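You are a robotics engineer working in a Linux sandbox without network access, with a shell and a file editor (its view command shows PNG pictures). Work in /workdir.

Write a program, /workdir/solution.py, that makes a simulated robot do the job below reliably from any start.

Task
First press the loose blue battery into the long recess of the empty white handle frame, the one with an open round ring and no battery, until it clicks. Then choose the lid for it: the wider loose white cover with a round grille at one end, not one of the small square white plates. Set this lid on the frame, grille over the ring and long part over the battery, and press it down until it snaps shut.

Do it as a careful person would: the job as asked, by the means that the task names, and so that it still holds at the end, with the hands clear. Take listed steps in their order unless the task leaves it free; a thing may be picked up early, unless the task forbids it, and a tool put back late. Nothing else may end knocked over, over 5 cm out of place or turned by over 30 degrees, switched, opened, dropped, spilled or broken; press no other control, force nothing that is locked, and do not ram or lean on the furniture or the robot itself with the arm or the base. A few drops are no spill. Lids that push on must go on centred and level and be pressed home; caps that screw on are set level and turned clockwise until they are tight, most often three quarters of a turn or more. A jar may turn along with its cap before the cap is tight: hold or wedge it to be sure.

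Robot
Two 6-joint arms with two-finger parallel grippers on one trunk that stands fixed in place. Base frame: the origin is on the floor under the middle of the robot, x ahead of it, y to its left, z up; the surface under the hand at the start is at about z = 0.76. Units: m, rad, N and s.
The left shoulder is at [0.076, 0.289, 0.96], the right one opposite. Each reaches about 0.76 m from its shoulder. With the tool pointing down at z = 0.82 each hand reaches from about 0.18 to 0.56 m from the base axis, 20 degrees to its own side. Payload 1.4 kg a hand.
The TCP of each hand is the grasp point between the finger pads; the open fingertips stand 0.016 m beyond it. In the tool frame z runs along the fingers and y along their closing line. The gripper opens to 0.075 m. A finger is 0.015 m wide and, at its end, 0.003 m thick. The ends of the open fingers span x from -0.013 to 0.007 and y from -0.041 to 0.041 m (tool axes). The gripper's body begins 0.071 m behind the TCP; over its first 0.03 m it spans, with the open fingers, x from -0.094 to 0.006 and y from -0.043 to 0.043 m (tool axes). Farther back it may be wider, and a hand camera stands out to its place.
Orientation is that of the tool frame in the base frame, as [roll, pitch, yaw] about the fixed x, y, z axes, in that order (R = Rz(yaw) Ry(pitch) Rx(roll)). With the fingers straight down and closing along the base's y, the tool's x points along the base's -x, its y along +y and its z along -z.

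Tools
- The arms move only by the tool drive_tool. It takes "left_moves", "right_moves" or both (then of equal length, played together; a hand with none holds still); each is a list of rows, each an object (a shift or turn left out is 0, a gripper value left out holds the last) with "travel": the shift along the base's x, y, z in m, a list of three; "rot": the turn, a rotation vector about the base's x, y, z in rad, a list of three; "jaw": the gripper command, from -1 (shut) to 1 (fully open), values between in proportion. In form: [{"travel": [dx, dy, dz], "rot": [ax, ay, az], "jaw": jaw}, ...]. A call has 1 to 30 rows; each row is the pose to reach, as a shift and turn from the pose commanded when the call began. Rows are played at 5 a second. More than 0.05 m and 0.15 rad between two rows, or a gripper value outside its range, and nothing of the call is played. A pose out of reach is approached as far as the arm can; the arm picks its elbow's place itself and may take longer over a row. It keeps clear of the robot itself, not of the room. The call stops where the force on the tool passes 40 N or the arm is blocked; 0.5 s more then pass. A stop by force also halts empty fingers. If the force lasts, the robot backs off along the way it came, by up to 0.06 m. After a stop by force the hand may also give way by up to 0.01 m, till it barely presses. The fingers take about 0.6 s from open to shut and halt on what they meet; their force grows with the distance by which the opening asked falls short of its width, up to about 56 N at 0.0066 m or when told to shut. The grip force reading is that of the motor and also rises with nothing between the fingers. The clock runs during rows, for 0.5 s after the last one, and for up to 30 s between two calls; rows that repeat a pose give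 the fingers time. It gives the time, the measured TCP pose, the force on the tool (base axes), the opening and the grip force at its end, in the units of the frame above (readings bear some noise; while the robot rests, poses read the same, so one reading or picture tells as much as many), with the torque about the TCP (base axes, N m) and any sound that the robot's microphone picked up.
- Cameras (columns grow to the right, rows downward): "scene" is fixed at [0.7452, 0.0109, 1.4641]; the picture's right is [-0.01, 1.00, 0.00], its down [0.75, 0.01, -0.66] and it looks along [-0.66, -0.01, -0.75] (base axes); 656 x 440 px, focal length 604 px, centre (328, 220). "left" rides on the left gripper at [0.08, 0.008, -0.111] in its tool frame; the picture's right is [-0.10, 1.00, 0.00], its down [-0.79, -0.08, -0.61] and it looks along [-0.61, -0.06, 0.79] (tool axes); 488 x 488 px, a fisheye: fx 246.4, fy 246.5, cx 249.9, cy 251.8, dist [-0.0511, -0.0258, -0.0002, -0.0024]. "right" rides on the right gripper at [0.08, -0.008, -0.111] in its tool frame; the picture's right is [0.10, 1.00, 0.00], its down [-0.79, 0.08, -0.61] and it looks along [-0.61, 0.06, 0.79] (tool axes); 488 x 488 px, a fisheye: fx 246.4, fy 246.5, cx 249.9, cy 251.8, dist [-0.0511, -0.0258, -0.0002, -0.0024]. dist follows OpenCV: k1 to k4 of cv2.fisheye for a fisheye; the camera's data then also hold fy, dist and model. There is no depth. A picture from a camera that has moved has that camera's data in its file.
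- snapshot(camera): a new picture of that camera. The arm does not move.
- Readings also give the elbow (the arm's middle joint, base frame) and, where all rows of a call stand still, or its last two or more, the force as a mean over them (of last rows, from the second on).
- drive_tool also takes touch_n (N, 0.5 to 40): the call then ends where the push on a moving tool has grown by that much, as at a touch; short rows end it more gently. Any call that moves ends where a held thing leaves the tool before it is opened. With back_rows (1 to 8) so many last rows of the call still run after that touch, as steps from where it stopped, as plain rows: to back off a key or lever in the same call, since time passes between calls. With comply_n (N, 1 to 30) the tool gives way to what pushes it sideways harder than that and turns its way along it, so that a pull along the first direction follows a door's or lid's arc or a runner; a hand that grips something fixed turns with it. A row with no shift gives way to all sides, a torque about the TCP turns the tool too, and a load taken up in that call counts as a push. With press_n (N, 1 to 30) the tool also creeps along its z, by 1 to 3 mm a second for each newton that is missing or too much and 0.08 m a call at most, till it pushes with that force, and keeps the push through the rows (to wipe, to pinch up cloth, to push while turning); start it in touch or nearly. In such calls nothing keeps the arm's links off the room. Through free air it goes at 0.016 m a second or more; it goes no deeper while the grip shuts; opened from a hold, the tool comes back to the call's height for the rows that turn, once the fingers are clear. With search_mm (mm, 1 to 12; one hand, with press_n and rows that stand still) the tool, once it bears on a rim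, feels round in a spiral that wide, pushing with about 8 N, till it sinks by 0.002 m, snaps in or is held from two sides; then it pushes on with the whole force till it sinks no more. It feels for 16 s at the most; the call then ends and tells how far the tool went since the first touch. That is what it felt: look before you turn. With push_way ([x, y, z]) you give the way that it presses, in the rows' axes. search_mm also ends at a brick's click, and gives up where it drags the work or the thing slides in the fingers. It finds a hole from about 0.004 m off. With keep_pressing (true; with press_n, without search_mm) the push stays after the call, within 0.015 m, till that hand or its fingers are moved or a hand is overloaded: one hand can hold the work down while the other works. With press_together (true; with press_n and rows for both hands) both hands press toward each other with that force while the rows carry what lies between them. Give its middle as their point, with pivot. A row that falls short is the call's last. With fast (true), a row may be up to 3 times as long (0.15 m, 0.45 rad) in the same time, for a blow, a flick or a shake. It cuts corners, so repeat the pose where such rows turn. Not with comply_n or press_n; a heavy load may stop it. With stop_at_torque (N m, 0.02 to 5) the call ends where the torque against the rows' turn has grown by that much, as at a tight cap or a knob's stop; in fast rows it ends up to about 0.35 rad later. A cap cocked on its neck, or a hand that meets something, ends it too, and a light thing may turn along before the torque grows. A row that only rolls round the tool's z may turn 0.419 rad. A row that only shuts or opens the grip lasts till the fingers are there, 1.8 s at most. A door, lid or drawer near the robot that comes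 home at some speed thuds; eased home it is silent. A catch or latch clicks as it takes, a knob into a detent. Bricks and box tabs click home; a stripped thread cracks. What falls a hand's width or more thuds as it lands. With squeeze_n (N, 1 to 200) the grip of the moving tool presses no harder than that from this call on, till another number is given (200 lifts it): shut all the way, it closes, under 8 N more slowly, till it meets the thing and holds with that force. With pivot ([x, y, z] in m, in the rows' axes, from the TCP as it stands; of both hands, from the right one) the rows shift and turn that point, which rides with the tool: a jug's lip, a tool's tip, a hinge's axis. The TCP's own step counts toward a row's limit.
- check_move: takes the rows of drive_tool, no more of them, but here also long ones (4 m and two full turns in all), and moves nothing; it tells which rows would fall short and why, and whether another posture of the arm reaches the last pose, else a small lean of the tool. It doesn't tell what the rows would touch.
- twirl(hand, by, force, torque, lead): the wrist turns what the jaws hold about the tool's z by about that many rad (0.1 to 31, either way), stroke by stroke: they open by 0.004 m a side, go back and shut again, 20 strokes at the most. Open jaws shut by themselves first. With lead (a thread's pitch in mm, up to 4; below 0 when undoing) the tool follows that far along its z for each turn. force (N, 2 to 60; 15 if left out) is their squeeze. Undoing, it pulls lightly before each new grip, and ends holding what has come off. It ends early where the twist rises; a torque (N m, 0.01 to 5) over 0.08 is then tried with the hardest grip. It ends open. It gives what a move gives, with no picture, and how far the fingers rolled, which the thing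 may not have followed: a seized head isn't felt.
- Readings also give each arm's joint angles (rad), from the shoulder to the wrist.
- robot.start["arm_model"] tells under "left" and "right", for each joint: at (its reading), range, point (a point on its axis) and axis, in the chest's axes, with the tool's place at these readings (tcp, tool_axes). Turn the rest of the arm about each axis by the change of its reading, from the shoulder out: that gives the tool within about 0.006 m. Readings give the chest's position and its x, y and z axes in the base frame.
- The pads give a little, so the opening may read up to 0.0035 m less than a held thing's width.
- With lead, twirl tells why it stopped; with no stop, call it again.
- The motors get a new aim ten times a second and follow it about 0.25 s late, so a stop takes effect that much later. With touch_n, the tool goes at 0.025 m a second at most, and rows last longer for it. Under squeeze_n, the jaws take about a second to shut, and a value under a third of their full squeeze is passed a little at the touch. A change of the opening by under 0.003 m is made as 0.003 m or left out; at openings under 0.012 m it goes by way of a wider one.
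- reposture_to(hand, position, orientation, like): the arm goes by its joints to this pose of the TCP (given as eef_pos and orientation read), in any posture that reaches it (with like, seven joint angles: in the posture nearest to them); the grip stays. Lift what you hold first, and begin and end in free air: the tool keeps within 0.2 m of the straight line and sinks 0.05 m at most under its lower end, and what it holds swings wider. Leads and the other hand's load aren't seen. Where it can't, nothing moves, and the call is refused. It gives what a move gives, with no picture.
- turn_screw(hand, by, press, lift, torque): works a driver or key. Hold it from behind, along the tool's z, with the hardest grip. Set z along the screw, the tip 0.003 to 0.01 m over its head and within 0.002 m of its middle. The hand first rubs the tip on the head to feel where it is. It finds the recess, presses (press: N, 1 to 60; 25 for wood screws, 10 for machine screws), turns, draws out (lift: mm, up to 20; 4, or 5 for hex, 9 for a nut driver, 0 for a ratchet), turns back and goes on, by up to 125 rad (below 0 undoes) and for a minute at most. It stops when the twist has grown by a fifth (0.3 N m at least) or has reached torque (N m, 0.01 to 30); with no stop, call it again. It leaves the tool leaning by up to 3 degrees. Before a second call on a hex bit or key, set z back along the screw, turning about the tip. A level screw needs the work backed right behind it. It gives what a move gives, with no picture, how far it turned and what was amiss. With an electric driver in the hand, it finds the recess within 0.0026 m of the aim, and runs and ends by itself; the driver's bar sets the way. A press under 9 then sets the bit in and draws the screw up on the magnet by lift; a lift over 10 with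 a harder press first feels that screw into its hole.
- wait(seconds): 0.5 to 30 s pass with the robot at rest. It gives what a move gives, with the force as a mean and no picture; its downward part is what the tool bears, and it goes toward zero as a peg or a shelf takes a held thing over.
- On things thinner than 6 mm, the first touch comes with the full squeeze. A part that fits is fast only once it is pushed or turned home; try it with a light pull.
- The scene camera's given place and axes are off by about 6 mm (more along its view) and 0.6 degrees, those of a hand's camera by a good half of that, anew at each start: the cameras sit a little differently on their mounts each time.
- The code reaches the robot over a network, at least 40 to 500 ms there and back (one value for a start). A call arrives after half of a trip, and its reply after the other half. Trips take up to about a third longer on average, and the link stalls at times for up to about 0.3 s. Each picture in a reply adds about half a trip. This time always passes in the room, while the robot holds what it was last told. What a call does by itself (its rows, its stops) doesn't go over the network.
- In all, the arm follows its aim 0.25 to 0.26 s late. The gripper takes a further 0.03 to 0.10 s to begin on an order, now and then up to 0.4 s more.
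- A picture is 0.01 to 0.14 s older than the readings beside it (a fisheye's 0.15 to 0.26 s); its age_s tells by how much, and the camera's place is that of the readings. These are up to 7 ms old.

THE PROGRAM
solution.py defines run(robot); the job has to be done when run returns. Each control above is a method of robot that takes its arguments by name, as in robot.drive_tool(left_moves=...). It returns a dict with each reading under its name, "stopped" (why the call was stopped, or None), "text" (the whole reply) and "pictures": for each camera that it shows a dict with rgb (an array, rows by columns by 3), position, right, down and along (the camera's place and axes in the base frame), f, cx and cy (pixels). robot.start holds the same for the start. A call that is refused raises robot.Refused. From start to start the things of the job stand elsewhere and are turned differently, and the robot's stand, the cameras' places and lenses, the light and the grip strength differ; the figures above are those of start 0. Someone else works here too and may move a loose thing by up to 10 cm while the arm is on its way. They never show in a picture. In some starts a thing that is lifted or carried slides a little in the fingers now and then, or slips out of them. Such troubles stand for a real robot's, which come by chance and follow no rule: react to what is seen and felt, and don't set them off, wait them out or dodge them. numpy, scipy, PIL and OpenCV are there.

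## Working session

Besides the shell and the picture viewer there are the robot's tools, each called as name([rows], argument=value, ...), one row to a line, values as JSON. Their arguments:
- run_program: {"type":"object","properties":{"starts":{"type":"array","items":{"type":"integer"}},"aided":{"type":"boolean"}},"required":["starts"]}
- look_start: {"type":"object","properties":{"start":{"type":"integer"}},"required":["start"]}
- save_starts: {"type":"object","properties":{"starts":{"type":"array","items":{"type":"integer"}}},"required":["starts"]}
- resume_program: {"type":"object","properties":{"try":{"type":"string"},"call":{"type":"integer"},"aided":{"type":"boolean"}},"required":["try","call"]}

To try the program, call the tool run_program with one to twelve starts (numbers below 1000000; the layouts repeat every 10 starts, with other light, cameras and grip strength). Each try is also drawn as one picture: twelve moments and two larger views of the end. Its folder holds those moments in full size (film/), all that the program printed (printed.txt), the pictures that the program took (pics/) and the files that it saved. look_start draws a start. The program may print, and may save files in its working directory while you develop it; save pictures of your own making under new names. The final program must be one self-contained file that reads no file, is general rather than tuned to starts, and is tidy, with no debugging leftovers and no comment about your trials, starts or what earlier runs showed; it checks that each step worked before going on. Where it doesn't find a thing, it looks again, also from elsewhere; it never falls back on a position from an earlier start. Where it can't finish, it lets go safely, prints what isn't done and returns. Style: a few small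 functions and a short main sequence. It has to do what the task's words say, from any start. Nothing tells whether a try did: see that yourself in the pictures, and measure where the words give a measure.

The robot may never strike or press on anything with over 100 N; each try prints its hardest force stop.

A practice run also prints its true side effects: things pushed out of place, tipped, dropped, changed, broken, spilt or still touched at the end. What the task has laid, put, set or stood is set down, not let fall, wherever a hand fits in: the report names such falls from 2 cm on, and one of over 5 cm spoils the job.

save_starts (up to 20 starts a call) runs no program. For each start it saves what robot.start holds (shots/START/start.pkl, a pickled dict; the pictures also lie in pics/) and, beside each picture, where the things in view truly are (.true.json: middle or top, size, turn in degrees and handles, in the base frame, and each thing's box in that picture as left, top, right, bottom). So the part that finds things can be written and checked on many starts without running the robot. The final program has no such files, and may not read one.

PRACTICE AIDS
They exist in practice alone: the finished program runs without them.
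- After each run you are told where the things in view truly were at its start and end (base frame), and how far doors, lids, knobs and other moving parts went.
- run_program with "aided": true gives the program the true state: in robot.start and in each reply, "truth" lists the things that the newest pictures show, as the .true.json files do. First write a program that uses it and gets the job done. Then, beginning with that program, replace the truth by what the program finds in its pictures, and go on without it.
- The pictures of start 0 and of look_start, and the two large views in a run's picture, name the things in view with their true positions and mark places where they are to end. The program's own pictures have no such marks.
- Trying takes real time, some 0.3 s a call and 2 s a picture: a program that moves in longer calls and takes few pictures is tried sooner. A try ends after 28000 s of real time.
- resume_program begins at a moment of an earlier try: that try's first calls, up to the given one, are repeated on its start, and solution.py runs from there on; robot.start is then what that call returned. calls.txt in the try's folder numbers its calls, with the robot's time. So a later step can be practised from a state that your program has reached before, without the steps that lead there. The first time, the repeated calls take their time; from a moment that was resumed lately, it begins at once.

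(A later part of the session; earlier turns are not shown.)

```bash
cd /workdir; ls; ls dev; wc -l dev/*.py; cat dev/mk.sh
```

```text
__pycache__
dev
pics
runs
shots
solution.py
start0
a.npy
base.py
c1_geom.py
c2_parts.py
c3_arm.py
c4_steps.py
crop.py
dbg.py
e1.py
e10.py
e11.py
e12.py
e13.py
e14.py
e2.py
e3.py
e4.py
e5.py
e6.py
e7.py
e8.py
e9.py
frame_fit.pkl
hooks.py
kin.py
lib.py
lid_fit.pkl
mk.sh
models.py
plot.py
rep.sh
show.py
t1.py
t10.py
t11.py
t12.py
t13.py
t2.py
t3.py
t4.py
t5.py
t6.py
t7.py
t8.py
t9.py
vis.py
   43 dev/base.py
  171 dev/c1_geom.py
  138 dev/c2_parts.py
  172 dev/c3_arm.py
  190 dev/c4_steps.py
    6 dev/crop.py
   26 dev/dbg.py
   12 dev/e1.py
   27 dev/e10.py
   23 dev/e11.py
   16 dev/e12.py
   22 dev/e13.py
   13 dev/e14.py
   31 dev/e2.py
   17 dev/e3.py
   45 dev/e4.py
   46 dev/e5.py
   58 dev/e6.py
   18 dev/e7.py
   60 dev/e8.py
   28 dev/e9.py
   57 dev/hooks.py
   19 dev/kin.py
    6 dev/lib.py
   48 dev/models.py
   13 dev/plot.py
    8 dev/show.py
   17 dev/t1.py
   20 dev/t10.py
   10 dev/t11.py
   14 dev/t12.py
   25 dev/t13.py
   20 dev/t2.py
   18 dev/t3.py
   24 dev/t4.py
   22 dev/t5.py
   30 dev/t6.py
   38 dev/t7.py
   15 dev/t8.py
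   14 dev/t9.py
  164 dev/vis.py
 1744 total
#!/bin/bash
# mk.sh exp.py [run call]
cd /workdir/dev; cat c1_geom.py c2_parts.py dbg.py hooks.py c3_arm.py c4_steps.py "$1" > ../solution.py
if [ -n "$2" ]; then python3 - "$2" "$3" >> ../solution.py <<'P'
import sys,glob,pickle,base64,zlib
a=sys.argv[1].split(':')
S=pickle.load(open(glob.glob(f'/workdir/runs/{int(a[0]):03d}_'+('start'+a[1] if a[1:] else '*')+'/states.pkl')[0],'rb'))
print('\nRESUME = pickle.loads(zlib.decompress(base64.b64decode(%r)))'%base64.b64encode(zlib.compress(pickle.dumps(S[int(sys.argv[2])]))))
P
fi
python3 -m py_compile ../solution.py
```

```bash
cd /workdir; cat dev/c1_geom.py dev/c2_parts.py
```

```text
import copy

import cv2
import numpy as np
from numpy.linalg import inv, norm
from scipy.ndimage import map_coordinates
from scipy.spatial.transform import Rotation

MM, DEG = 1e-3, np.pi / 180
TABLE = 0.76
WORK_AREA = (0.12, 0.62), (-0.44, 0.44)


# ---------------------------------------------------------------- poses (4 x 4 matrices)

def pose(R=np.eye(3), p=(0, 0, 0)):
    T = np.eye(4)
    T[:3, :3], T[:3, 3] = R, p
    return T


def turn(w):
    return cv2.Rodrigues(np.array(w, float))[0]


def shift(x=0.0, y=0.0, z=0.0):
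    return pose(p=(x, y, z))


def spin(x=0.0, y=0.0, z=0.0):
    return pose(turn((x, y, z)))


def apply(T, points):
    return np.asarray(points) @ T[:3, :3].T + T[:3, 3]


def gap(A, B):
    """Shift and rotation vector that lead from pose A to pose B."""
    return np.r_[B[:3, 3] - A[:3, 3], Rotation.from_matrix(B[:3, :3] @ A[:3, :3].T).as_rotvec()]


def heading(T):
    return np.arctan2(T[1, 0], T[0, 0])


def unit(v):
    return v / (norm(v, axis=-1, keepdims=True) + 1e-12)


DOWN = spin(y=np.pi)


# ---------------------------------------------------------------- pictures

def sample(image, uv):
    return map_coordinates(image, [uv[..., 1], uv[..., 0]], order=1)


def greenness(rgb):
    return rgb @ np.float32([-0.5, 1, -0.5])


def blueness(rgb):
    return rgb @ np.float32([-0.62, -0.62, 0.88]) - 8


class View:
    """A picture with its lens and the camera's pose T."""

    def __init__(self, pic):
        self.rgb = pic["rgb"].astype(np.float32)
        axes = np.array([pic["right"], pic["down"], pic["along"]]).T
        self.T = pose(Rotation.from_matrix(axes).as_matrix(), pic["position"])
        self.f, self.c = np.array([pic["f"], pic.get("fy", pic["f"])]), np.array([pic["cx"], pic["cy"]])
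        self.lens = [*pic["dist"][::-1], 1] if pic.get("model") == "fisheye" else None
        self.clear = np.ones(self.rgb.shape[:2], np.uint8)
        if self.lens:
            v, u = np.indices(self.clear.shape)
            self.clear[np.hypot(u - self.c[0], v - self.c[1]) > 0.975 * self.f[0]] = 0

    def without(self, shape, T, margin):
        """This view with a shape's place, and so many pixels round it, left out."""
        view = copy.copy(self)
        view.clear = self.clear * (1 - cv2.dilate(shape.mask(self, inv(self.T) @ T), np.ones((2 * margin + 1,) * 2)))
        return view

    def project(self, P):
        r = np.hypot(P[..., 0], P[..., 1]) + 1e-12
        if self.lens:
            angle = np.minimum(np.arctan2(r, P[..., 2]), 1.35)
            d = angle * np.polyval(self.lens, angle ** 2)
        else:
            d = r / np.maximum(P[..., 2], 0.01)
        return P[..., :2] * (d / r)[..., None] * self.f + self.c

    def rays(self, uv):
        m = (uv - self.c) / self.f
        angle = d = norm(m, axis=-1, keepdims=True) + 1e-12
        for _ in range(10):
            angle = d / np.polyval(self.lens, angle ** 2) if self.lens else np.arctan(d)
        return np.concatenate([m * np.sin(angle) / d, np.cos(angle)], -1)


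# ---------------------------------------------------------------- shapes of the parts (built in mm)

def path(corners, steps):
    """A closed outline through the corners, each side cut into so many steps."""
    corners = np.array(corners, float)
    return np.concatenate([np.linspace(a, b, n, endpoint=False)
                           for a, b, n in zip(corners, np.roll(corners, -1, 0), steps)])


def revolve(profile, n=60):
    (r, z), a = profile.T, np.linspace(0, 2 * np.pi, n + 1)[:, None]
    return np.stack([r * np.cos(a), r * np.sin(a), z + 0 * a], -1)


def extrude(profile, x0, x1, n):
    rings = [np.c_[np.full(len(profile), x), profile] for x in np.linspace(x0, x1, n + 1)]
    return np.array([0 * rings[0] + rings[0].mean(0), *rings, 0 * rings[0] + rings[-1].mean(0)])


class Shape:
    """A surface of quads, made of swept grids, that knows its outline in a view."""

    def __init__(self, *grids, bare_ends=False):
        quads, ends, pairs = [], [], []
        for g in grids:
            g, h = g * MM, np.roll(g, -1, 1) * MM
            q = np.stack([g[:-1], g[1:], h[1:], h[:-1]], 2)
            face = sum(map(len, quads)) + np.arange(q[..., 0, 0].size).reshape(q.shape[:2])
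            q = q.reshape(-1, 4, 3)
            outward = (np.cross(q[:, 2] - q[:, 0], q[:, 3] - q[:, 1]) * q.mean(1)).sum() > 0
            quads.append(q if outward else q[:, ::-1])
            for a, b, i, j in (g[:-1], g[1:], face, np.roll(face, 1, 1)), (g[1:-1], h[1:-1], face[:-1], face[1:]):
                ends.append(np.stack([a, b], 2).reshape(-1, 2, 3))
                pairs.append(np.c_[i.ravel(), j.ravel()])
        self.quads, self.ends, self.pairs = map(np.concatenate, (quads, ends, pairs))
        q = self.quads
        self.normals = unit(np.cross(q[:, 2] - q[:, 0], q[:, 3] - q[:, 1]))
        self.shown = ~(bare_ends & (abs(self.normals[:, 0]) > 0.9))
        self.middle = (q.min((0, 1)) + q.max((0, 1))) / 2

    def facing(self, T):
        return self.shown & (((inv(T)[:3, 3] - self.quads.mean(1)) * self.normals).sum(1) > 0)

    def mask(self, view, T, zoom=1):
        return paint(view.project(apply(T, self.quads[self.facing(T)])) * zoom, np.multiply(view.clear.shape, zoom))

    def outline(self, view, T):
        """Points of the outline: on the shape, in the picture, their outward normals and weights."""
        sides = self.facing(T)[self.pairs]
        rim = np.flatnonzero(sides[:, 0] != sides[:, 1])
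        P = self.ends[rim].mean(1)
        uv = view.project(apply(T, P))
        along = np.diff(view.project(apply(T, self.ends[rim])), axis=1)[:, 0]
        n = unit(along[:, ::-1] * [1, -1])
        out = view.project(apply(T, P + MM * self.normals[self.pairs[rim]].sum(1))) - uv
        n *= np.sign((n * out).sum(1))[:, None]
        inside = self.mask(view, T, 2)
        free = sample(inside, 2 * (uv + 1.2 * n)) + sample(inside, 2 * (uv + 3.5 * n)) == 0
        self.rim = rim[free]  # DEV
        return P[free], uv[free], n[free], np.minimum(norm(along[free], axis=1) / 5, 1)


def paint(polygons, size):
    mask = np.zeros(size, np.uint8)
    for corners in np.round(polygons * 16).astype(np.int32):
        cv2.fillConvexPoly(mask, corners, 1, shift=4)
    return mask


def shell(half, rim, corner, back):
    """Cross-section of half a handle: open at the height rim, with rounded corners toward its back."""
    a = np.linspace(0, np.pi / 2, 6)
    rise = corner[1] * np.sign(rim - back)
    side = np.r_[np.c_[half - corner[0] * (1 - np.sin(a)), back + rise * (1 - np.cos(a))], [[half, rim]]]
    return path([*side, *side[::-1] * [-1, 1]], [1] * 6 + [12] + [1] * 6 + [6])


class Part:
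    def __init__(self, name, shape, rest, blue=False):
        self.name, self.shape, self.rest, self.blue = name, shape, rest, blue
        self.at = None   # its pose when it was last seen

    def lying(self, x, y, yaw):
        return shift(x, y, TABLE) @ spin(z=yaw) @ self.rest

    def cover(self, view):
        """+1 where the picture has this part's colour, -1 where it has the mat's, else 0."""
        light = view.rgb.mean(-1)
        mat = greenness(view.rgb) > 0.1 * light + 3
        own = blueness(view.rgb) > 0 if self.blue else ~mat & (light > 0.8 * np.median(light[mat]))
        return (own.astype(np.float32) - (mat & ~own)) * view.clear


FRAME = Part("frame", Shape(
    revolve(path([(22.8, 9.5), (27.4, 9.5), (26.8, 17.5), (22.8, 17.5)], [1, 2, 1, 2])),
    extrude(shell(17.5, 13.6, (8.2, 11.5), 0), -130, -23, 40)), np.eye(4))
LID = Part("lid", Shape(
    revolve(path([(0.1, 0), (29.7, 0), (30.3, 34.3), (29.1, 35.3), (0.1, 35.3)], [1, 12, 1, 1, 1])),
    extrude(shell(17.8, 0, (10, 10), 14), -127, -22, 40),
    extrude(path([(-10.8, 10), (10.8, 10), (10.8, 14), (-10.8, 14)], [8, 1, 8, 1]), -131, -125, 2)),
    shift(z=13 * MM) @ spin(y=-6 * DEG))
BATTERY = Part("battery", Shape(
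    extrude(revolve(np.array([[9.2, 0]]), 32)[:-1, 0, :2], -33.5, 33.5, 26), bare_ends=True), shift(z=9 * MM), blue=True)


# ---------------------------------------------------------------- fitting shapes to pictures

def find_edges(view, part, uv, n, reach):
    """How far along each normal the part's colour ends, and where such an edge was found."""
    t = np.arange(-reach - 3, reach + 3.01, 0.5)
    xy = uv[:, None] + t[None, :, None] * n[:, None]
    colour, clear = np.stack([sample(c, xy) for c in cv2.split(view.rgb)], -1), sample(view.clear, xy)
    level = colour - 0.8 * colour.mean(-1, keepdims=True) if part.blue else greenness(colour)[..., None]
    k = np.arange(6, len(t) - 6)
    (inner, outer), (within, without) = ([np.mean([a[:, k + side * j] for j in (3, 4, 5)], 0) for side in (-1, 1)]
                                         for a in (level, colour))
    if part.blue:
        good = (blueness(within) > 0) & (blueness(without) < 0.5 * blueness(within))
    else:
        good = ((outer - inner > 9) & (inner < 0.45 * outer))[..., 0] & (within.mean(-1) > 40)
    good &= (clear[:, k - 3] > 0) & (clear[:, k + 5] > 0)
    rise = (sum(level[:, k + j] - level[:, k - j] for j in (1, 2, 3, 4)) * unit(outer - inner)).sum(-1)
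    score = good * rise * (1 - 0.3 * abs(t[k]) / reach)
    i, best = np.arange(len(uv)), score.argmax(1)
    low, step = inner[i, best], (outer - inner)[i, best]
    beyond = ((level[i[:, None], k[best, None] + np.arange(-3, 4)].sum(1) - 7 * low) * step).sum(1)
    return t[k[best]] + (3.5 - beyond / np.maximum((step * step).sum(1), 1)) / 2, score[i, best] > 0


def slopes(view, points, n, centre):
    """How far outline points move along their normals as the part shifts and turns about centre."""
    at = view.project(points)
    G = np.stack([((view.project(points + 1e-5 * d) - at) * n).sum(1) / 1e-5 for d in np.eye(3)], 1)
    return np.c_[G, np.cross(points - centre, G)], at


def fit(view, part, guess, doubt=(20 * MM, 3 * DEG), reaches=(12, 8, 5, 3, 2, 2)):
    """The part's pose near guess that suits the picture best, and the share of its outline that agrees."""
    middle = shift(*part.shape.middle)
    T = start = inv(view.T) @ guess @ middle
    prior = np.repeat(1 / np.square(doubt), 3)
    for reach in reaches:
        P, uv, n, weight = part.shape.outline(view, T @ inv(middle))
        in_view = weight[sample(view.clear, uv + 2 * n) > 0].sum()
        offset, found = find_edges(view, part, uv, n, reach)
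        if found.sum() < 12:
            return guess, 0.0
        P, goal, n, weight = P[found] - middle[:3, 3], (uv + offset[:, None] * n)[found], n[found], weight[found]
        for _ in range(4):
            J, at = slopes(view, apply(T, P), n, T[:3, 3])
            if part.blue:   # the battery looks the same however it rolls
                J[:, 3:] -= np.outer(J[:, 3:] @ T[:3, 0], T[:3, 0])
            miss = ((goal - at) * n).sum(1)
            w = weight / (1 + (miss / (0.2 * reach)) ** 2) / (0.35 * reach) ** 2
            step = np.linalg.solve(J.T @ (J * w[:, None]) + np.diag(prior), J.T @ (w * miss) + prior * gap(T, start))
            T = pose(turn(step[3:]) @ T[:3, :3], T[:3, 3] + step[:3])
    fit.last = dict(e=part.shape.rim[found], goal=goal, nn=n, w=weight, r=miss, seen=in_view)  # DEV
    return view.T @ T @ inv(middle), weight[abs(miss) < 1].sum() / max(in_view, 15)


def track(view, part, guess, doubt):
    """The part's pose near where it is expected; None if it isn't there."""
    T, share = fit(view, part, guess, doubt, (8, 5, 3, 2, 2))
    if share < 0.88:
        nearby = [guess @ shift(*d) for d in np.r_[np.zeros((1, 3)), np.eye(3), -np.eye(3)] * 8 * MM]
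        T, share = max([(T, share)] + [fit(view, part, near, doubt) for near in nearby], key=lambda result: result[1])
    note('fit', view=view, part=part, T=T, share=share)  # DEV
    return T if share > 0.68 else None


def candidates(view, part, cell=2 * MM, count=3):
    """Likely resting poses, by matching the part's footprint to the picture laid flat on the table."""
    x, y = np.meshgrid(*(np.arange(a - 0.09, b + 0.09, cell) for a, b in WORK_AREA))
    middle = apply(part.rest, part.shape.middle)
    uv = view.project(apply(inv(view.T), np.stack([x, y, 0 * x + TABLE + middle[2]], -1)))
    flat = cv2.remap(part.cover(view), uv.astype(np.float32), None, cv2.INTER_LINEAR)
    yaws, scores = np.arange(0, 180 if part.blue else 360, 8) * DEG, []
    for yaw in yaws:
        corners = apply(spin(z=yaw), apply(part.rest, part.shape.quads) - middle)
        foot = paint(corners[..., :2] / cell + 50, (101, 101)).astype(np.float32)
        around = cv2.dilate(foot, np.ones((9, 9))) - foot
        scores.append(cv2.filter2D(flat, -1, foot / foot.sum() - around / around.sum(), borderType=0))
    scores = np.array(scores)
    for _ in range(count):
        k, i, j = np.unravel_index(scores.argmax(), scores.shape)
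        if scores[k, i, j] < 0.7:
            return
        yield part.lying(x[i, j], y[i, j], yaws[k]) @ shift(*-middle[:2])
        scores[np.cos(yaws - yaws[k]) > 0, max(i - 25, 0):i + 25, max(j - 25, 0):j + 25] = 0


def detect(view, part):
    """The part's pose, looked for in the whole picture; None if it isn't there."""
    best, best_share = None, 0.62
    for guess in candidates(view, part):
        T, share = fit(view, part, guess, (20 * MM, 4 * DEG), (12, 10, 8, 5, 3, 2))
        body = part.shape.mask(view, inv(view.T) @ T)
        filled = (part.cover(view) * body).sum() / max(body.sum(), 1)
        detect.log.append((round(share, 2), round(filled, 2)))  # DEV
        if share > best_share and filled > 0.4 and abs(T[2, 3] - guess[2, 3]) < 45 * MM:
            best, best_share = T, share
    return best


detect.log = []  # DEV
```

```bash
cd /workdir; cat dev/c3_arm.py dev/c4_steps.py
```

```text
# ---------------------------------------------------------------- the arms

class Trouble(Exception):
    """A step didn't work."""


class Arm:
    """One arm and its camera. Poses are true ones: the readings, corrected by what the camera has seen."""

    JOINTS = [0, 1, 3, 4, 5, 6]
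    PLAY = np.array([0.22, 0.7, 0.3, 0.2, 0.35, 0.35]) * DEG    # how far friction holds each joint back
    TIP = np.array([6, 2, 16]) * MM                             # a fingertip's point, from its inner face

    def __init__(self, robot, side):
        self.robot, self.side, self.reply = robot, side, robot.start
        model, chest = robot.start["arm_model"][side], robot.start["chest position"]
        self.zero, axes, points, self.limits = (np.array(model[k])[self.JOINTS] for k in ("at", "axis", "point", "range"))
        self.axes, self.points = unit(axes), points + chest
        self.tool = pose(Rotation.from_matrix(np.transpose(model["tool_axes"])).as_matrix(), np.add(model["tcp"], chest))
        self.aim = self.read()
        self.tilt, self.offset = np.eye(3), np.zeros(3)
        self.load = self.held = None   # the part in the hand, and its pose there
        self.snapped = False
        self.mount = inv(self.read()) @ View(robot.start["pictures"][side]).T

    def read(self):
        R = Rotation.from_euler("xyz", self.reply[self.side + "_orientation"]).as_matrix()
        return pose(R, self.reply[self.side + "_eef_pos"])

    def opening(self):
        return self.reply[self.side + "_grip_width"]

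    def azimuth(self, T):
        d = T[:3, 3] - self.points[0]
        return turn((0, 0, np.arctan2(d[1], d[0])))

    def pose(self):
        T = self.read()
        A = self.azimuth(T)
        return pose(A @ self.tilt @ A.T @ T[:3, :3], T[:3, 3] + A @ self.offset)

    def as_read(self, T):
        A = self.azimuth(T)
        for _ in range(2):
            A = self.azimuth(shift(*-A @ self.offset) @ T)
        return pose(A @ self.tilt.T @ A.T @ T[:3, :3], T[:3, 3] - A @ self.offset)

    def correct(self, true):
        """From now on take the present readings to mean this pose."""
        T = self.read()
        A = self.azimuth(T)
        self.tilt, self.offset = A.T @ true[:3, :3] @ T[:3, :3].T @ A, A.T @ (true[:3, 3] - T[:3, 3])

    def forward(self, q):
        """The tool's pose at these joint angles, and its Jacobian."""
        T, lines = np.eye(4), []
        for axis, point, angle in zip(self.axes, self.points, q - self.zero):
            lines.append((T[:3, :3] @ axis, apply(T, point)))
            R = turn(axis * angle)
            T = T @ pose(R, point - R @ point)
        T = T @ self.tool
        return T, np.array([np.r_[np.cross(a, T[:3, 3] - p), a] for a, p in lines]).T

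    def solve(self, T, spare=1.5 * DEG):
        """Joint angles for a pose in the readings' terms; None if it is out of reach."""
        q = np.array([0, 0.6, 1.2, 1.2, np.pi / 2, 0])
        q[0] = self.zero[0] + self.axes[0, 2] * heading(self.azimuth(T) @ self.azimuth(self.tool).T)
        q[5] = gap(self.forward(q)[0], T)[3:] @ self.forward(q)[1][3:, 5]
        for _ in range(40):
            now, J = self.forward(q)
            miss = gap(now, T)
            if norm(miss) < 1e-5:
                return q
            step = np.linalg.solve(J.T @ J + 1e-5 * np.eye(6), J.T @ miss)
            q = np.clip(q + step / max(1, 3 * norm(step)), self.limits[:, 0] + spare, self.limits[:, 1] - spare)
        return None

    def room(self, T):
        """How far the joints stay from their limits at a pose; below 0 if it is out of reach."""
        q = self.solve(self.as_read(T))
        return -1 if q is None else min(np.min(q - self.limits[:, 0]), np.min(self.limits[:, 1] - q), 25 * DEG)

    def drive(self, aims, jaw=None, **options):
        """Play these aims as rows. True if the call wasn't stopped."""
        rows = [{"travel": g[:3].tolist(), "rot": g[3:].tolist(), **({} if jaw is None else {"jaw": jaw})}
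                for g in (gap(self.aim, T) for T in aims)]
        self.reply = self.robot.drive_tool(**{self.side + "_moves": rows}, **options)
        off = gap(aims[-1], self.read())  # DEV
        self.stop = self.reply["stopped"] or ("out of reach" if "out of reach" in self.reply["text"] else None)
        self.snapped |= "snap" in self.reply.get("heard", "")
        self.aim = self.read() if self.stop or "press_n" in options else aims[-1]
        note('drive', self, rows=len(rows), jaw=jaw, options=options, off=off)  # DEV
        if self.stop == "out of reach":   # the aim is left somewhere on the way: set it to where the hand is
            self.reply = self.robot.reposture_to(hand=self.side, position=self.reply[self.side + "_eef_pos"],
                                                 orientation=self.reply[self.side + "_orientation"],
                                                 like=self.reply[self.side + "_joint angles"])
        return not self.stop

    def follow(self, stations, pace=30 * MM, rest=0):
        """Go through these joint positions, the tool on straight lines between them."""
        q, aims = self.solve(self.aim, -3 * DEG), []
        if q is None:
            q = np.array(self.reply[self.side + "_joint angles"])[self.JOINTS]
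        for goal in stations:
            a, b = self.forward(q)[0][:3, 3], self.forward(goal)[0][:3, 3]
            n = int(max(norm(b - a) / pace, abs(goal - q).max() / 0.1, norm(self.forward(q)[1][3:] @ (goal - q)) / 0.12)) + 1
            aims += [pose(self.forward(q + (goal - q) * s)[0][:3, :3], a + (b - a) * s) for s in np.arange(1, n + 1) / n]
            q = goal
        aims += aims[-1:] * rest
        for i in range(0, len(aims), 22):
            if not self.drive(aims[i:i + 22]):
                raise Trouble(f"the {self.side} arm was stopped: {self.stop}")

    def joints_for(self, T):
        q = self.solve(self.as_read(T))
        if q is None:
            raise Trouble(f"the {self.side} hand doesn't reach {T[:3, 3].round(3)}")
        return q

    def go(self, *poses, pace=30 * MM):
        self.follow([self.joints_for(T) for T in poses], pace, rest=1)

    def steer(self, T):
        """Move a short way exactly: each joint is aimed past its goal by what its friction holds it back."""
        now, goal = self.solve(self.read(), -3 * DEG), self.joints_for(T)
        lead = self.PLAY * np.clip((goal - now) / (0.15 * DEG), -1, 1)
        self.follow([now + 0.7 * lead, goal + lead], 5 * MM, rest=2)

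    def slide(self, travel, pace=10 * MM, rest=1, **options):
        """Move straight by a vector, without turning. True if the call wasn't stopped."""
        n = int(norm(travel) / pace) + 1
        return self.drive([shift(*np.multiply(travel, min(i / n, 1))) @ self.aim for i in range(1, n + 1 + rest)], **options)

    def grip(self, width, **options):
        self.drive([self.aim] * 4, jaw=float(np.clip(width / 0.0375 - 1, -1, 1)), **options)

    def look(self):
        picture = self.robot.snapshot(camera=self.side)["pictures"][self.side]
        view = View(picture)
        view.T = self.pose() @ self.mount
        w = self.opening() / 2 / MM
        for side in (-1, 1):
            corners = np.array([(x, side * (w + y), z) for x, y, z in FINGER]) * MM
            hull = cv2.convexHull(view.project(apply(inv(self.mount), corners)).astype(np.float32))
            view.clear[paint([hull[:, 0]] * np.ones(1), view.clear.shape) > 0] = 0
        note('look', self, picture=picture, view=view)  # DEV
        return view

    def calibrate(self):
        """Find where the camera sits on its mount, from the tips of the open fingers in its picture."""
        view, half = self.look(), self.opening() / 2 + self.TIP[1]
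        tips = np.array([(self.TIP[0], side * half, self.TIP[2]) for side in (-1, 1)])
        seen = []
        for u, v in np.round(view.project(apply(inv(self.mount), tips))).astype(int):
            patch = cv2.resize(cv2.GaussianBlur(view.rgb[v - 22:v + 26, u - 22:u + 22, 1], (0, 0), 0.6), None, fx=4, fy=4)
            dark = (patch < (np.percentile(patch, 4) + np.median(patch)) / 2).astype(np.uint8)
            dark = cv2.morphologyEx(dark, cv2.MORPH_OPEN, cv2.getStructuringElement(cv2.MORPH_ELLIPSE, (11, 11)))
            _, labels, stats, _ = cv2.connectedComponentsWithStats(dark)
            y, x = np.nonzero(labels == 1 + stats[1:, 4].argmax())
            seen.append((u - 22 + (x[y < y.min() + 12].mean() - 1.5) / 4, v - 22 + (y.min() - 1.5) / 4))
        rays = view.rays(np.array(seen)) @ self.mount[:3, :3].T
        ranges = np.linalg.lstsq(np.c_[-rays[0], rays[1]], tips[1] - tips[0], rcond=None)[0]
        places = tips - rays * ranges[:, None]
        if norm(places[0] - places[1]) > 1.2 * MM or norm(places[0] - self.mount[:3, 3]) > 16 * MM:
            return False
        self.mount = pose(self.mount[:3, :3], places.mean(0))
        return True


FINGER = [(7.5, -1, 17), (7.5, 4, 17), (-10, -1, 17), (8, 30, -60), (-50, -1, -60), (8, -1, -60)]


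# ---------------------------------------------------------------- finding the parts

def level(part, T):
    """The pose of a part that lies on the table where T has it."""
    flat = part.lying(0, 0, heading(T))
    return shift(*(apply(T, part.shape.middle) - apply(flat, part.shape.middle))[:2]) @ flat


def anchor(arm, view, part, seen):
    """Note where a part on the table lies, and correct the arm's readings so that it lies flat there."""
    flat = level(part, seen)
    print('     see', part.name, shares(), 'fix', fmt(gap(flat, seen)), '' if part.at is None else 'moved %s %.1f' % ((gap(part.at, flat)[:2] * 1000).round(1), gap(part.at, flat)[5] / DEG))  # DEV
    part.at, view.T = flat, flat @ inv(seen) @ view.T
    arm.correct(view.T @ inv(arm.mount))


def sight(arm, part, view=None):
    """Look for a part on the table with a hand's camera. True if it is seen."""
    view = view or arm.look()
    doubt = (15 * MM, (0.5 if part.blue else 2) * DEG)
    seen = None if part.at is None else track(view, part, part.at, doubt)
    if seen is None:
        seen = detect(view, part)
        if seen is None:
            return False
        seen = fit(view, part, level(part, seen), doubt)[0] if part.blue else seen
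    anchor(arm, view, part, seen)
    return True


def park(arm):
    side = np.sign(arm.points[0, 1])
    up = shift(z=max(TABLE + 0.11 - arm.pose()[2, 3], 0)) @ arm.pose()
    arm.go(*[up] * int(arm.room(up) > 0), shift(0.27, side * 0.36, TABLE + 0.19) @ DOWN)


def search(arms, part):
    """Find a part anywhere: with the fixed camera, else with each hand's from several places."""
    for arm in arms:
        park(arm)
    seen = detect(View(arms[0].robot.snapshot(camera="scene")["pictures"]["scene"]), part)
    if seen is not None:
        part.at = level(part, seen)
        return
    for arm in arms:
        for x, y in (0.3, 0.2), (0.4, 0.2), (0.38, 0.05), (0.25, 0.03):
            arm.go(shift(x, y * np.sign(arm.points[0, 1]), TABLE + 0.12) @ spin(y=-10 * DEG) @ DOWN)
            if sight(arm, part):
                return park(arm)
        park(arm)
    raise Trouble(f"the {part.name} wasn't found")


def watch(arm):
    """See how the load sits in the hand and where the frame lies. Returns the load's pose on the frame."""
    view, part = arm.look(), arm.load
    T = track(view if part.blue else view.without(FRAME.shape, FRAME.at, 7), part, arm.pose() @ arm.held, (8 * MM, 6 * DEG))
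    if T is None:
        raise Trouble(f"the {part.name} isn't seen in the hand")
    arm.held = inv(arm.pose()) @ T
    if not sight(arm, FRAME, view.without(part.shape, T, 2)):
        raise Trouble("the frame isn't seen")
    print('     rel', fmt(gap(np.eye(4), inv(FRAME.at) @ arm.pose() @ arm.held)), 'hand', fmt(gap(DOWN, inv(arm.held))))  # DEV
    return inv(FRAME.at) @ arm.pose() @ arm.held


# ---------------------------------------------------------------- picking up

def holds(part):
    """Poses of the hand on a part, each with a cost."""
    for lean in 0, 8, 16, -8:
        for yaw, cost in ((180, 0), (0, 3)) if part.blue else ((90, 0), (-90, 0)):
            grip = shift(z=0 if part.blue else 20 * MM) @ spin(z=yaw * DEG) @ spin(y=-lean * DEG)
            best = 4 * np.cos(yaw * DEG - np.pi) if part.blue else 0
            yield grip @ shift(z=(12.5 if part.blue else 15) * MM) @ DOWN, (cost + 0.4 * abs(lean - best)) * DEG


def plan(arms, part, start, goal):
    """The arm and hold with most room in the joints for taking a part from start to goal; None if none reaches."""
    options = [(min(arm.room(shift(z=up) @ P @ hold) for P in (T, goal) for up in (0, 0.05)), cost, arm, T, hold)
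               for arm in arms for T in (start, start @ spin(z=np.pi))[:1 + part.blue] for hold, cost in holds(part)]
    room, _, *choice = max(options, key=lambda option: option[0] - option[1])
    print('   plan', choice[0].side, 'room %.0f' % (room / DEG), fmt(gap(DOWN, choice[2])))  # DEV
    return choice if room > 6 * DEG else None


def pick(arms, part, goal, wide, width):
    """Take a part from the table, in a hold that suits its goal. Returns the arm that holds it."""
    for _ in range(4):
        choice = plan(arms, part, part.at, goal)
        if choice is None:
            raise Trouble(f"no hand can take the {part.name} to the frame")
        arm, part.at, hold = choice
        for other in arms:
            if other is not arm:
                park(other)
        arm.grip(wide)
        for height, bound in (0.065, 0.03), (0.025, 0.008), (0.0, 0.004):
            expected = part.at
            (arm.go if height > 0.05 else arm.steer)(shift(z=height) @ part.at @ hold)
            if not sight(arm, part):
                search(arms, part)
                break
            if norm(gap(expected, part.at) * [1, 1, 0, 0, 0, 0.1]) > bound:
                arm.slide([0, 0, 0.065 - height])
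                break
        else:
            if not part.blue:
                arm.grip(width + 0.004)
            arm.grip(width - 0.008)
            if abs(arm.opening() - width) > 0.18 * width:
                raise Trouble(f"the fingers didn't close on the {part.name}")
            arm.load, arm.held = part, inv(arm.pose()) @ part.at
            return arm
    raise Trouble(f"the hand didn't get to the {part.name}")


def bring(arm, place, pace=None):
    """Steer the load to a pose on the frame, and see where it has got to."""
    (arm.go if pace else arm.steer)(FRAME.at @ place @ inv(arm.held))
    return watch(arm)


# ---------------------------------------------------------------- the battery

def cell(x, z, dip=4.5):
    """A pose of the battery on the frame, in mm, with its end toward the frame's tail dipped."""
    return shift(x * MM, 0, z * MM) @ spin(y=-dip * DEG)


def lay_battery(arms):
    """Lower the battery into the recess tail end first, draw it against the wall there and let go."""
    arm = pick(arms, BATTERY, FRAME.at @ cell(-87, 20), 0.04, 0.017)
    arm.steer(shift(z=0.03) @ arm.pose())
    bring(arm, cell(-82, 42), True)
    bring(arm, cell(-82, 33))
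    for _ in range(3):
        off = gap(cell(-82, 28), bring(arm, cell(-82, 28)))
        if abs(off[0]) < 2.5 * MM and abs(off[1]) < 2 * MM:
            break
    at = bring(arm, cell(-82, 21))
    for _ in range(3):
        before, x = FRAME.at, at[0, 3]
        at = bring(arm, cell(-90.5, 20))
        dragged = (inv(before) @ FRAME.at)[0, 3] < -1.5 * MM
        if dragged and (at[0, 3] < -86 * MM or abs(at[0, 3] - x) < MM):
            break
    if at[2, 3] > 18.5 * MM:
        bring(arm, cell(at[0, 3] / MM - 1, 17.5, 3))
    for _ in range(4):
        arm.grip(0.022)
        if arm.opening() > 0.0213:
            break
        arm.grip(0)   # the fingers are jammed between the frame's walls
        arm.steer(shift(z=0.003) @ arm.pose())
    arm.load = None
    arm.steer(shift(z=0.02) @ arm.pose())
    return arm


def push(arm, limit):
    """Push down harder and harder, up to a force. True as soon as something snaps."""
    for _ in range(int(limit / 2) + 6):
        if arm.snapped or arm.reply[arm.side + "_contact_force"][2] > limit:
            break
        if not arm.slide([0, 0, -0.006], pace=4 * MM, rest=2):
            break
    return arm.snapped


def press_battery(arm):
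    arm.grip(0.010)
    hand = pose((inv(FRAME.at) @ arm.pose())[:3, :3])
    for height in 33, 27:
        arm.steer(FRAME.at @ cell(-87, height, 0) @ hand @ shift(-0.003, 0, -0.016))
        sight(arm, FRAME)
    arm.steer(FRAME.at @ cell(-87, 20, 0) @ hand @ shift(-0.003, 0, -0.016))
    snapped = push(arm, 22)
    arm.slide([0, 0, -0.008], pace=4 * MM, rest=2)
    arm.go(shift(z=0.04) @ arm.pose())
    return snapped


# ---------------------------------------------------------------- the lid

def over(z, y=0):
    """A pose of the lid on the frame, in mm from its seat."""
    return shift(0, y * MM, (13.6 + z) * MM)
```

```bash
cd /workdir; cat dev/dbg.py dev/hooks.py dev/e10.py dev/e13.py dev/e14.py; cat dev/rep.sh dev/lib.py dev/show.py
```

```text
import pickle, json
def draw(view, items, box=None, k=3, centre=None):
    im = cv2.resize(view.rgb[..., ::-1].astype(np.uint8), None, fx=k, fy=k, interpolation=cv2.INTER_CUBIC)
    cl = cv2.resize(view.clear, None, fx=k, fy=k, interpolation=cv2.INTER_NEAREST)
    im[(cl - cv2.erode(cl, np.ones((3, 3)))) > 0] = (255, 255, 0)
    allp = []
    for (part, T), col in zip(items, [(0, 0, 255), (0, 255, 255), (255, 0, 255)]):
        e, uv, n, _ = part.shape.outline(view, inv(view.T) @ T); allp.append(uv)
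        for p in uv: cv2.circle(im, tuple(np.round(((p + 0.5) * k - 0.5) * 16).astype(int)), 16, col, -1, cv2.LINE_AA, 4)
    if box:
        if centre is None: allp = np.concatenate(allp); centre = (allp.max(0) + allp.min(0)) / 2
        im = cv2.getRectSubPix(im, box, (float(centre[0] * k), float(centre[1] * k)))
    return im
def montage(ims, cols, path):
    ims = list(ims)
    while len(ims) % cols: ims.append(ims[0] * 0)
    cv2.imwrite(path, np.vstack([np.hstack(ims[i:i + cols]) for i in range(0, len(ims), cols)]))
NAMES = {'frame': 'handle frame', 'lid': 'rear shell', 'battery': 'battery cell'}
def true_pose(things, part):
    t = [t for t in things if t['name'] == NAMES[part.name]]
    if not t: return None
    t = t[0]; T = part.lying(t['centre'][0], t['centre'][1], (t['yaw'] + 90) * DEG)
    return T @ shift({'frame': 0.0515, 'lid': 0.051, 'battery': 0}[part.name])
def fmt(g): return '[%6.1f %6.1f %6.1f mm | %5.1f %5.1f %5.1f deg]' % (*(g[:3] * 1000), *(g[3:] / DEG))


LOG = []
def note(kind, arm=None, **k):
    if kind == 'drive':
        r = arm.reply; s = arm.side
        extra = [l for l in r['text'].split('\n') if l.split(':')[0].replace('left_', '').replace('right_', '') not in ('clock', 'eef_pos', 'orientation', 'contact_force', 'wrist_torque', 'grip_width', 'finger_force', 'joint angles', 'elbow', 'chest position', 'chest axes', 'mean force') and 'joints allow' not in l]
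        print('%3d' % getattr(arm.robot, 'n', 0) + ' t%5.1f %s p%s off%s F%s w%.1f %s %s %s' % (r['clock'], s[0], (arm.pose()[:3, 3] * 1000).round(0), (k['off'][:3] * 1000).round(0), np.round(r[s + '_contact_force']), r[s + '_grip_width'] * 1000, k['options'] or '', str(extra)[:60] if extra else '', truth_text(r)))
        LOG.append(dict(kind=kind, side=s, reply={a: b for a, b in r.items() if a != 'pictures'}, aim=arm.aim, **k))
    elif kind == 'look':
        LOG.append(dict(kind=kind, side=arm.side, picture=k['picture'], T=k['view'].T.copy(), clear=np.packbits(k['view'].clear), read=arm.read(), mount=arm.mount.copy(), opening=arm.opening(), fits=[]))
    elif kind == 'fit':
        [l for l in LOG if l['kind'] == 'look'][-1]['fits'].append((k['part'].name, inv(k['view'].T) @ k['T'], k['share']))
def save_log(): pickle.dump(LOG, open('log.pkl', 'wb'))
def logged_view(l):
    v = View(l['picture']); v.T = l['T']; v.clear = np.unpackbits(l['clear'])[:v.clear.size].reshape(v.clear.shape); return v
PARTS = {p.name: p for p in (FRAME, LID, BATTERY)}
def truth_text(r):
    th = r.get('truth')
    F = true_pose(th, FRAME) if th else None
    if F is None: return ''
    return 'F%s %d ' % ((F[:2, 3] * 1000).round(), round(heading(F) / DEG)) + ' '.join('%s%s y%d t%d z%d' % (t['name'][0], (apply(inv(F), t['centre']) * 1000).round(1), round((t['yaw'] + 90 - heading(F) / DEG + 90) % 180 - 90), t['tilt'], round(t['foot_top_z'][0] * 1000 - 760)) for t in th if t['name'] in ('battery cell', 'rear shell') and norm(t['centre'] - F[:3, 3]) < 0.115)
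def shares(): return ' '.join('%s%.2f' % (n[0], s) for n, T, s in [l for l in LOG if l['kind'] == 'look'][-1]['fits']) + ' #%d' % (len([l for l in LOG if l['kind'] == 'look']) - 1)


import base64, zlib
STATES = {}
ARMS = []
RESUME = None
class Spy:
    """Counts the calls and keeps the program's state before each."""
    def __init__(self, robot): self._r, self.n = robot, (RESUME or {}).get('n', 0)
    def __getattr__(self, k):
        v = getattr(self._r, k)
        if k in ('start', 'Refused'): return v
        def call(*a, **kw):
            STATES[self.n] = dict(n=self.n, parts={n: p.at for n, p in PARTS.items()}, arms=[{k: (x.name if isinstance(x, Part) else {a: b for a, b in x.items() if a not in ('pictures', 'truth')} if k == 'reply' else x) for k, x in a.__dict__.items() if k != 'robot'} for a in ARMS])
            self.n += 1
            return v(*a, **kw)
        return call
def restore(robot):
    for d in RESUME['arms']:
        a = Arm.__new__(Arm); a.__dict__.update(d); a.robot = robot; a.load = PARTS.get(d['load']); ARMS.append(a)
    for n, T in RESUME['parts'].items(): PARTS[n].at = T
    return ARMS
def dev_run(robot, main):
    robot = Spy(robot)
    import sys, traceback
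    real = sys.stdout; sys.stdout = open('out.txt', 'w')
    try: main(robot)
    except Exception: traceback.print_exc(file=sys.stdout); traceback.print_exc(limit=-2, file=real)
    finally:
        sys.stdout.close(); sys.stdout = real
        print(''.join(l for l in open('out.txt') if l[0].isupper())[-600:])
        try: robot.__getattr__('snapshot')(camera='scene')
        except Exception: pass
        save_log(); pickle.dump(STATES, open('states.pkl', 'wb'))


def run(robot):
    dev_run(robot, main)

def main(robot):
    arms = ARMS; arms += [Arm(robot, 'left'), Arm(robot, 'right')]
    print([a.calibrate() for a in arms])
    sv = View(robot.start['pictures']['scene'])
    for p in FRAME, BATTERY, LID: p.at = level(p, detect(sv, p))
    sight(arms[0], FRAME)
    for i in range(4):
        try: arm = lay_battery(arms); break
        except Trouble as e:
            print('TROUBLE', e); a = arms[0]; a.load = None; a.grip(0.04); a.slide([0, 0, 0.03]); sight(a, BATTERY)
    print('SNAP', press_battery(arm))
    park(arm)
    arm = arms[1]
    arm.go(shift(z=0.06) @ FRAME.at @ over(0) @ plan(arms, LID, LID.at, FRAME.at @ over(0))[2]); sight(arm, FRAME)
    arm = pick(arms, LID, FRAME.at @ over(0), 0.075, 0.059); arm.look()
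    arm.steer(shift(z=0.036) @ arm.pose()); arm.look()
    bring(arm, over(30), True)
    for z in 28, 22, 16, 12, 8, 5, 2:
        try: bring(arm, over(z))
        except Trouble as e: print('TROUBLE', e)
    print('SNAP', push(arm, 20)); arm.look()
    arm.steer(arm.pose()); arm.grip(0.075); arm.go(shift(z=0.05) @ arm.pose()); arm.look()


def run(robot):
    dev_run(robot, main)

def main(robot):
    arms = restore(robot); arm = arms[1]
    F = FRAME.at
    hand = pose((inv(F) @ arm.pose())[:3, :3])
    arm.grip(0.0)
    arm.go(F @ shift(-0.06, 0, 0.09) @ hand)
    arm.go(F @ shift(-0.065, 0, 0.07) @ hand); arm.look()
    top = lambda x, h: F @ shift(x * MM, 0, h * MM) @ hand @ shift(0.002, 0, -0.016)
    for x in -50, -110, -75:
        arm.go(top(x, 42))
        arm.steer(top(x, 26))
        for i in range(9):
            if not arm.slide([0, 0, -0.012], pace=4 * MM, rest=3) or arm.snapped or arm.reply['right_contact_force'][2] > 36: break
        print('SNAP', x, arm.snapped, arm.reply['right_contact_force'], arm.stop); arm.look()
        arm.go(top(x, 45))
        if arm.snapped: break
    arm.go(F @ shift(-0.06, 0, 0.06) @ hand @ spin(y=-35 * DEG)); arm.look()


def run(robot):
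    dev_run(robot, main)

def main(robot):
    arms = restore(robot); arm = arms[1]
    F = FRAME.at
    hold = shift(z=0.035) @ spin(z=-90 * DEG) @ DOWN
    arm.go(F @ shift(-0.03, 0, 0.10) @ hold @ shift(z=0.035)); arm.grip(0.075)
    arm.go(F @ over(25) @ hold); v = arm.look(); T = track(v, LID, F @ over(0), (10 * MM, 2 * DEG)); print('lid', shares(), fmt(gap(F @ over(0), T)))
    arm.steer(T @ hold); arm.grip(0.063); arm.grip(0.051)
    for i in range(2): arm.steer(shift(z=0.008) @ arm.pose()); arm.look()
#!/bin/bash
# rep.sh run[:start] firstcall
IFS=: read r s <<< "$1"; for d in /workdir/runs/$(printf %03d $r)_start${s:-*}*; do echo == $d
grep -v "see frame\|plan " $d/out.txt | awk -v n=${2:-0} -v m=${3:-999} '$2 ~ /^t/ {on = ($1+0 >= n && $1+0 <= m)} on' | sed 's/ hand \[\(.*\) deg.*/ h\1/; s/\[ \+/[/g; s/ \+/ /g; s/\. / /g; s/\.\]/]/g; s/ t \?[0-9.]* [lr] p\[[^]]*\]//; s/ mm//g; s/ deg//g' | sed "${NOB:+s/ b\[.*z[-0-9]*//}" | awk '/^ rel/{printf "%s", $0; next} {printf "\n%s", $0}' | cut -c1-200; echo; done
for f in ('c1_geom','c2_parts','dbg','hooks','c3_arm','c4_steps'): exec(open(f'/workdir/dev/{f}.py').read())
import glob,sys
def folder(run):
    a=str(run).split(':'); return glob.glob(f'/workdir/runs/{int(a[0]):03d}_'+('start'+a[1] if a[1:] else '*'))[0]
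def load(run): return pickle.load(open(folder(run)+'/log.pkl','rb'))
def looks(run): return [l for l in load(run) if l['kind']=='look']
exec(open('/workdir/dev/lib.py').read())
Ls=looks(sys.argv[1]); idx=[int(a) for a in sys.argv[2].split(',')]; k=float(sys.argv[3]) if len(sys.argv)>3 else 2
box=[int(a) for a in sys.argv[4].split(',')] if len(sys.argv)>4 else [84,20,404,320]
ims=[]
for i in idx:
    l=Ls[i]; v=logged_view(l); im=draw(v,[(PARTS[n],v.T@T) for n,T,s in l['fits'][-3:]],k=k)[int(box[1]*k):int(box[3]*k),int(box[0]*k):int(box[2]*k)].copy()
    cv2.putText(im,str(i%len(Ls))+' '+' '.join('%s %.2f'%(n[0],s) for n,T,s in l['fits']),(5,20),0,0.6,(255,255,255)); ims.append(im)
montage(ims,min(len(ims),max(1,1950//ims[0].shape[1])),'/workdir/pics/m0.png'); print(len(Ls))
```

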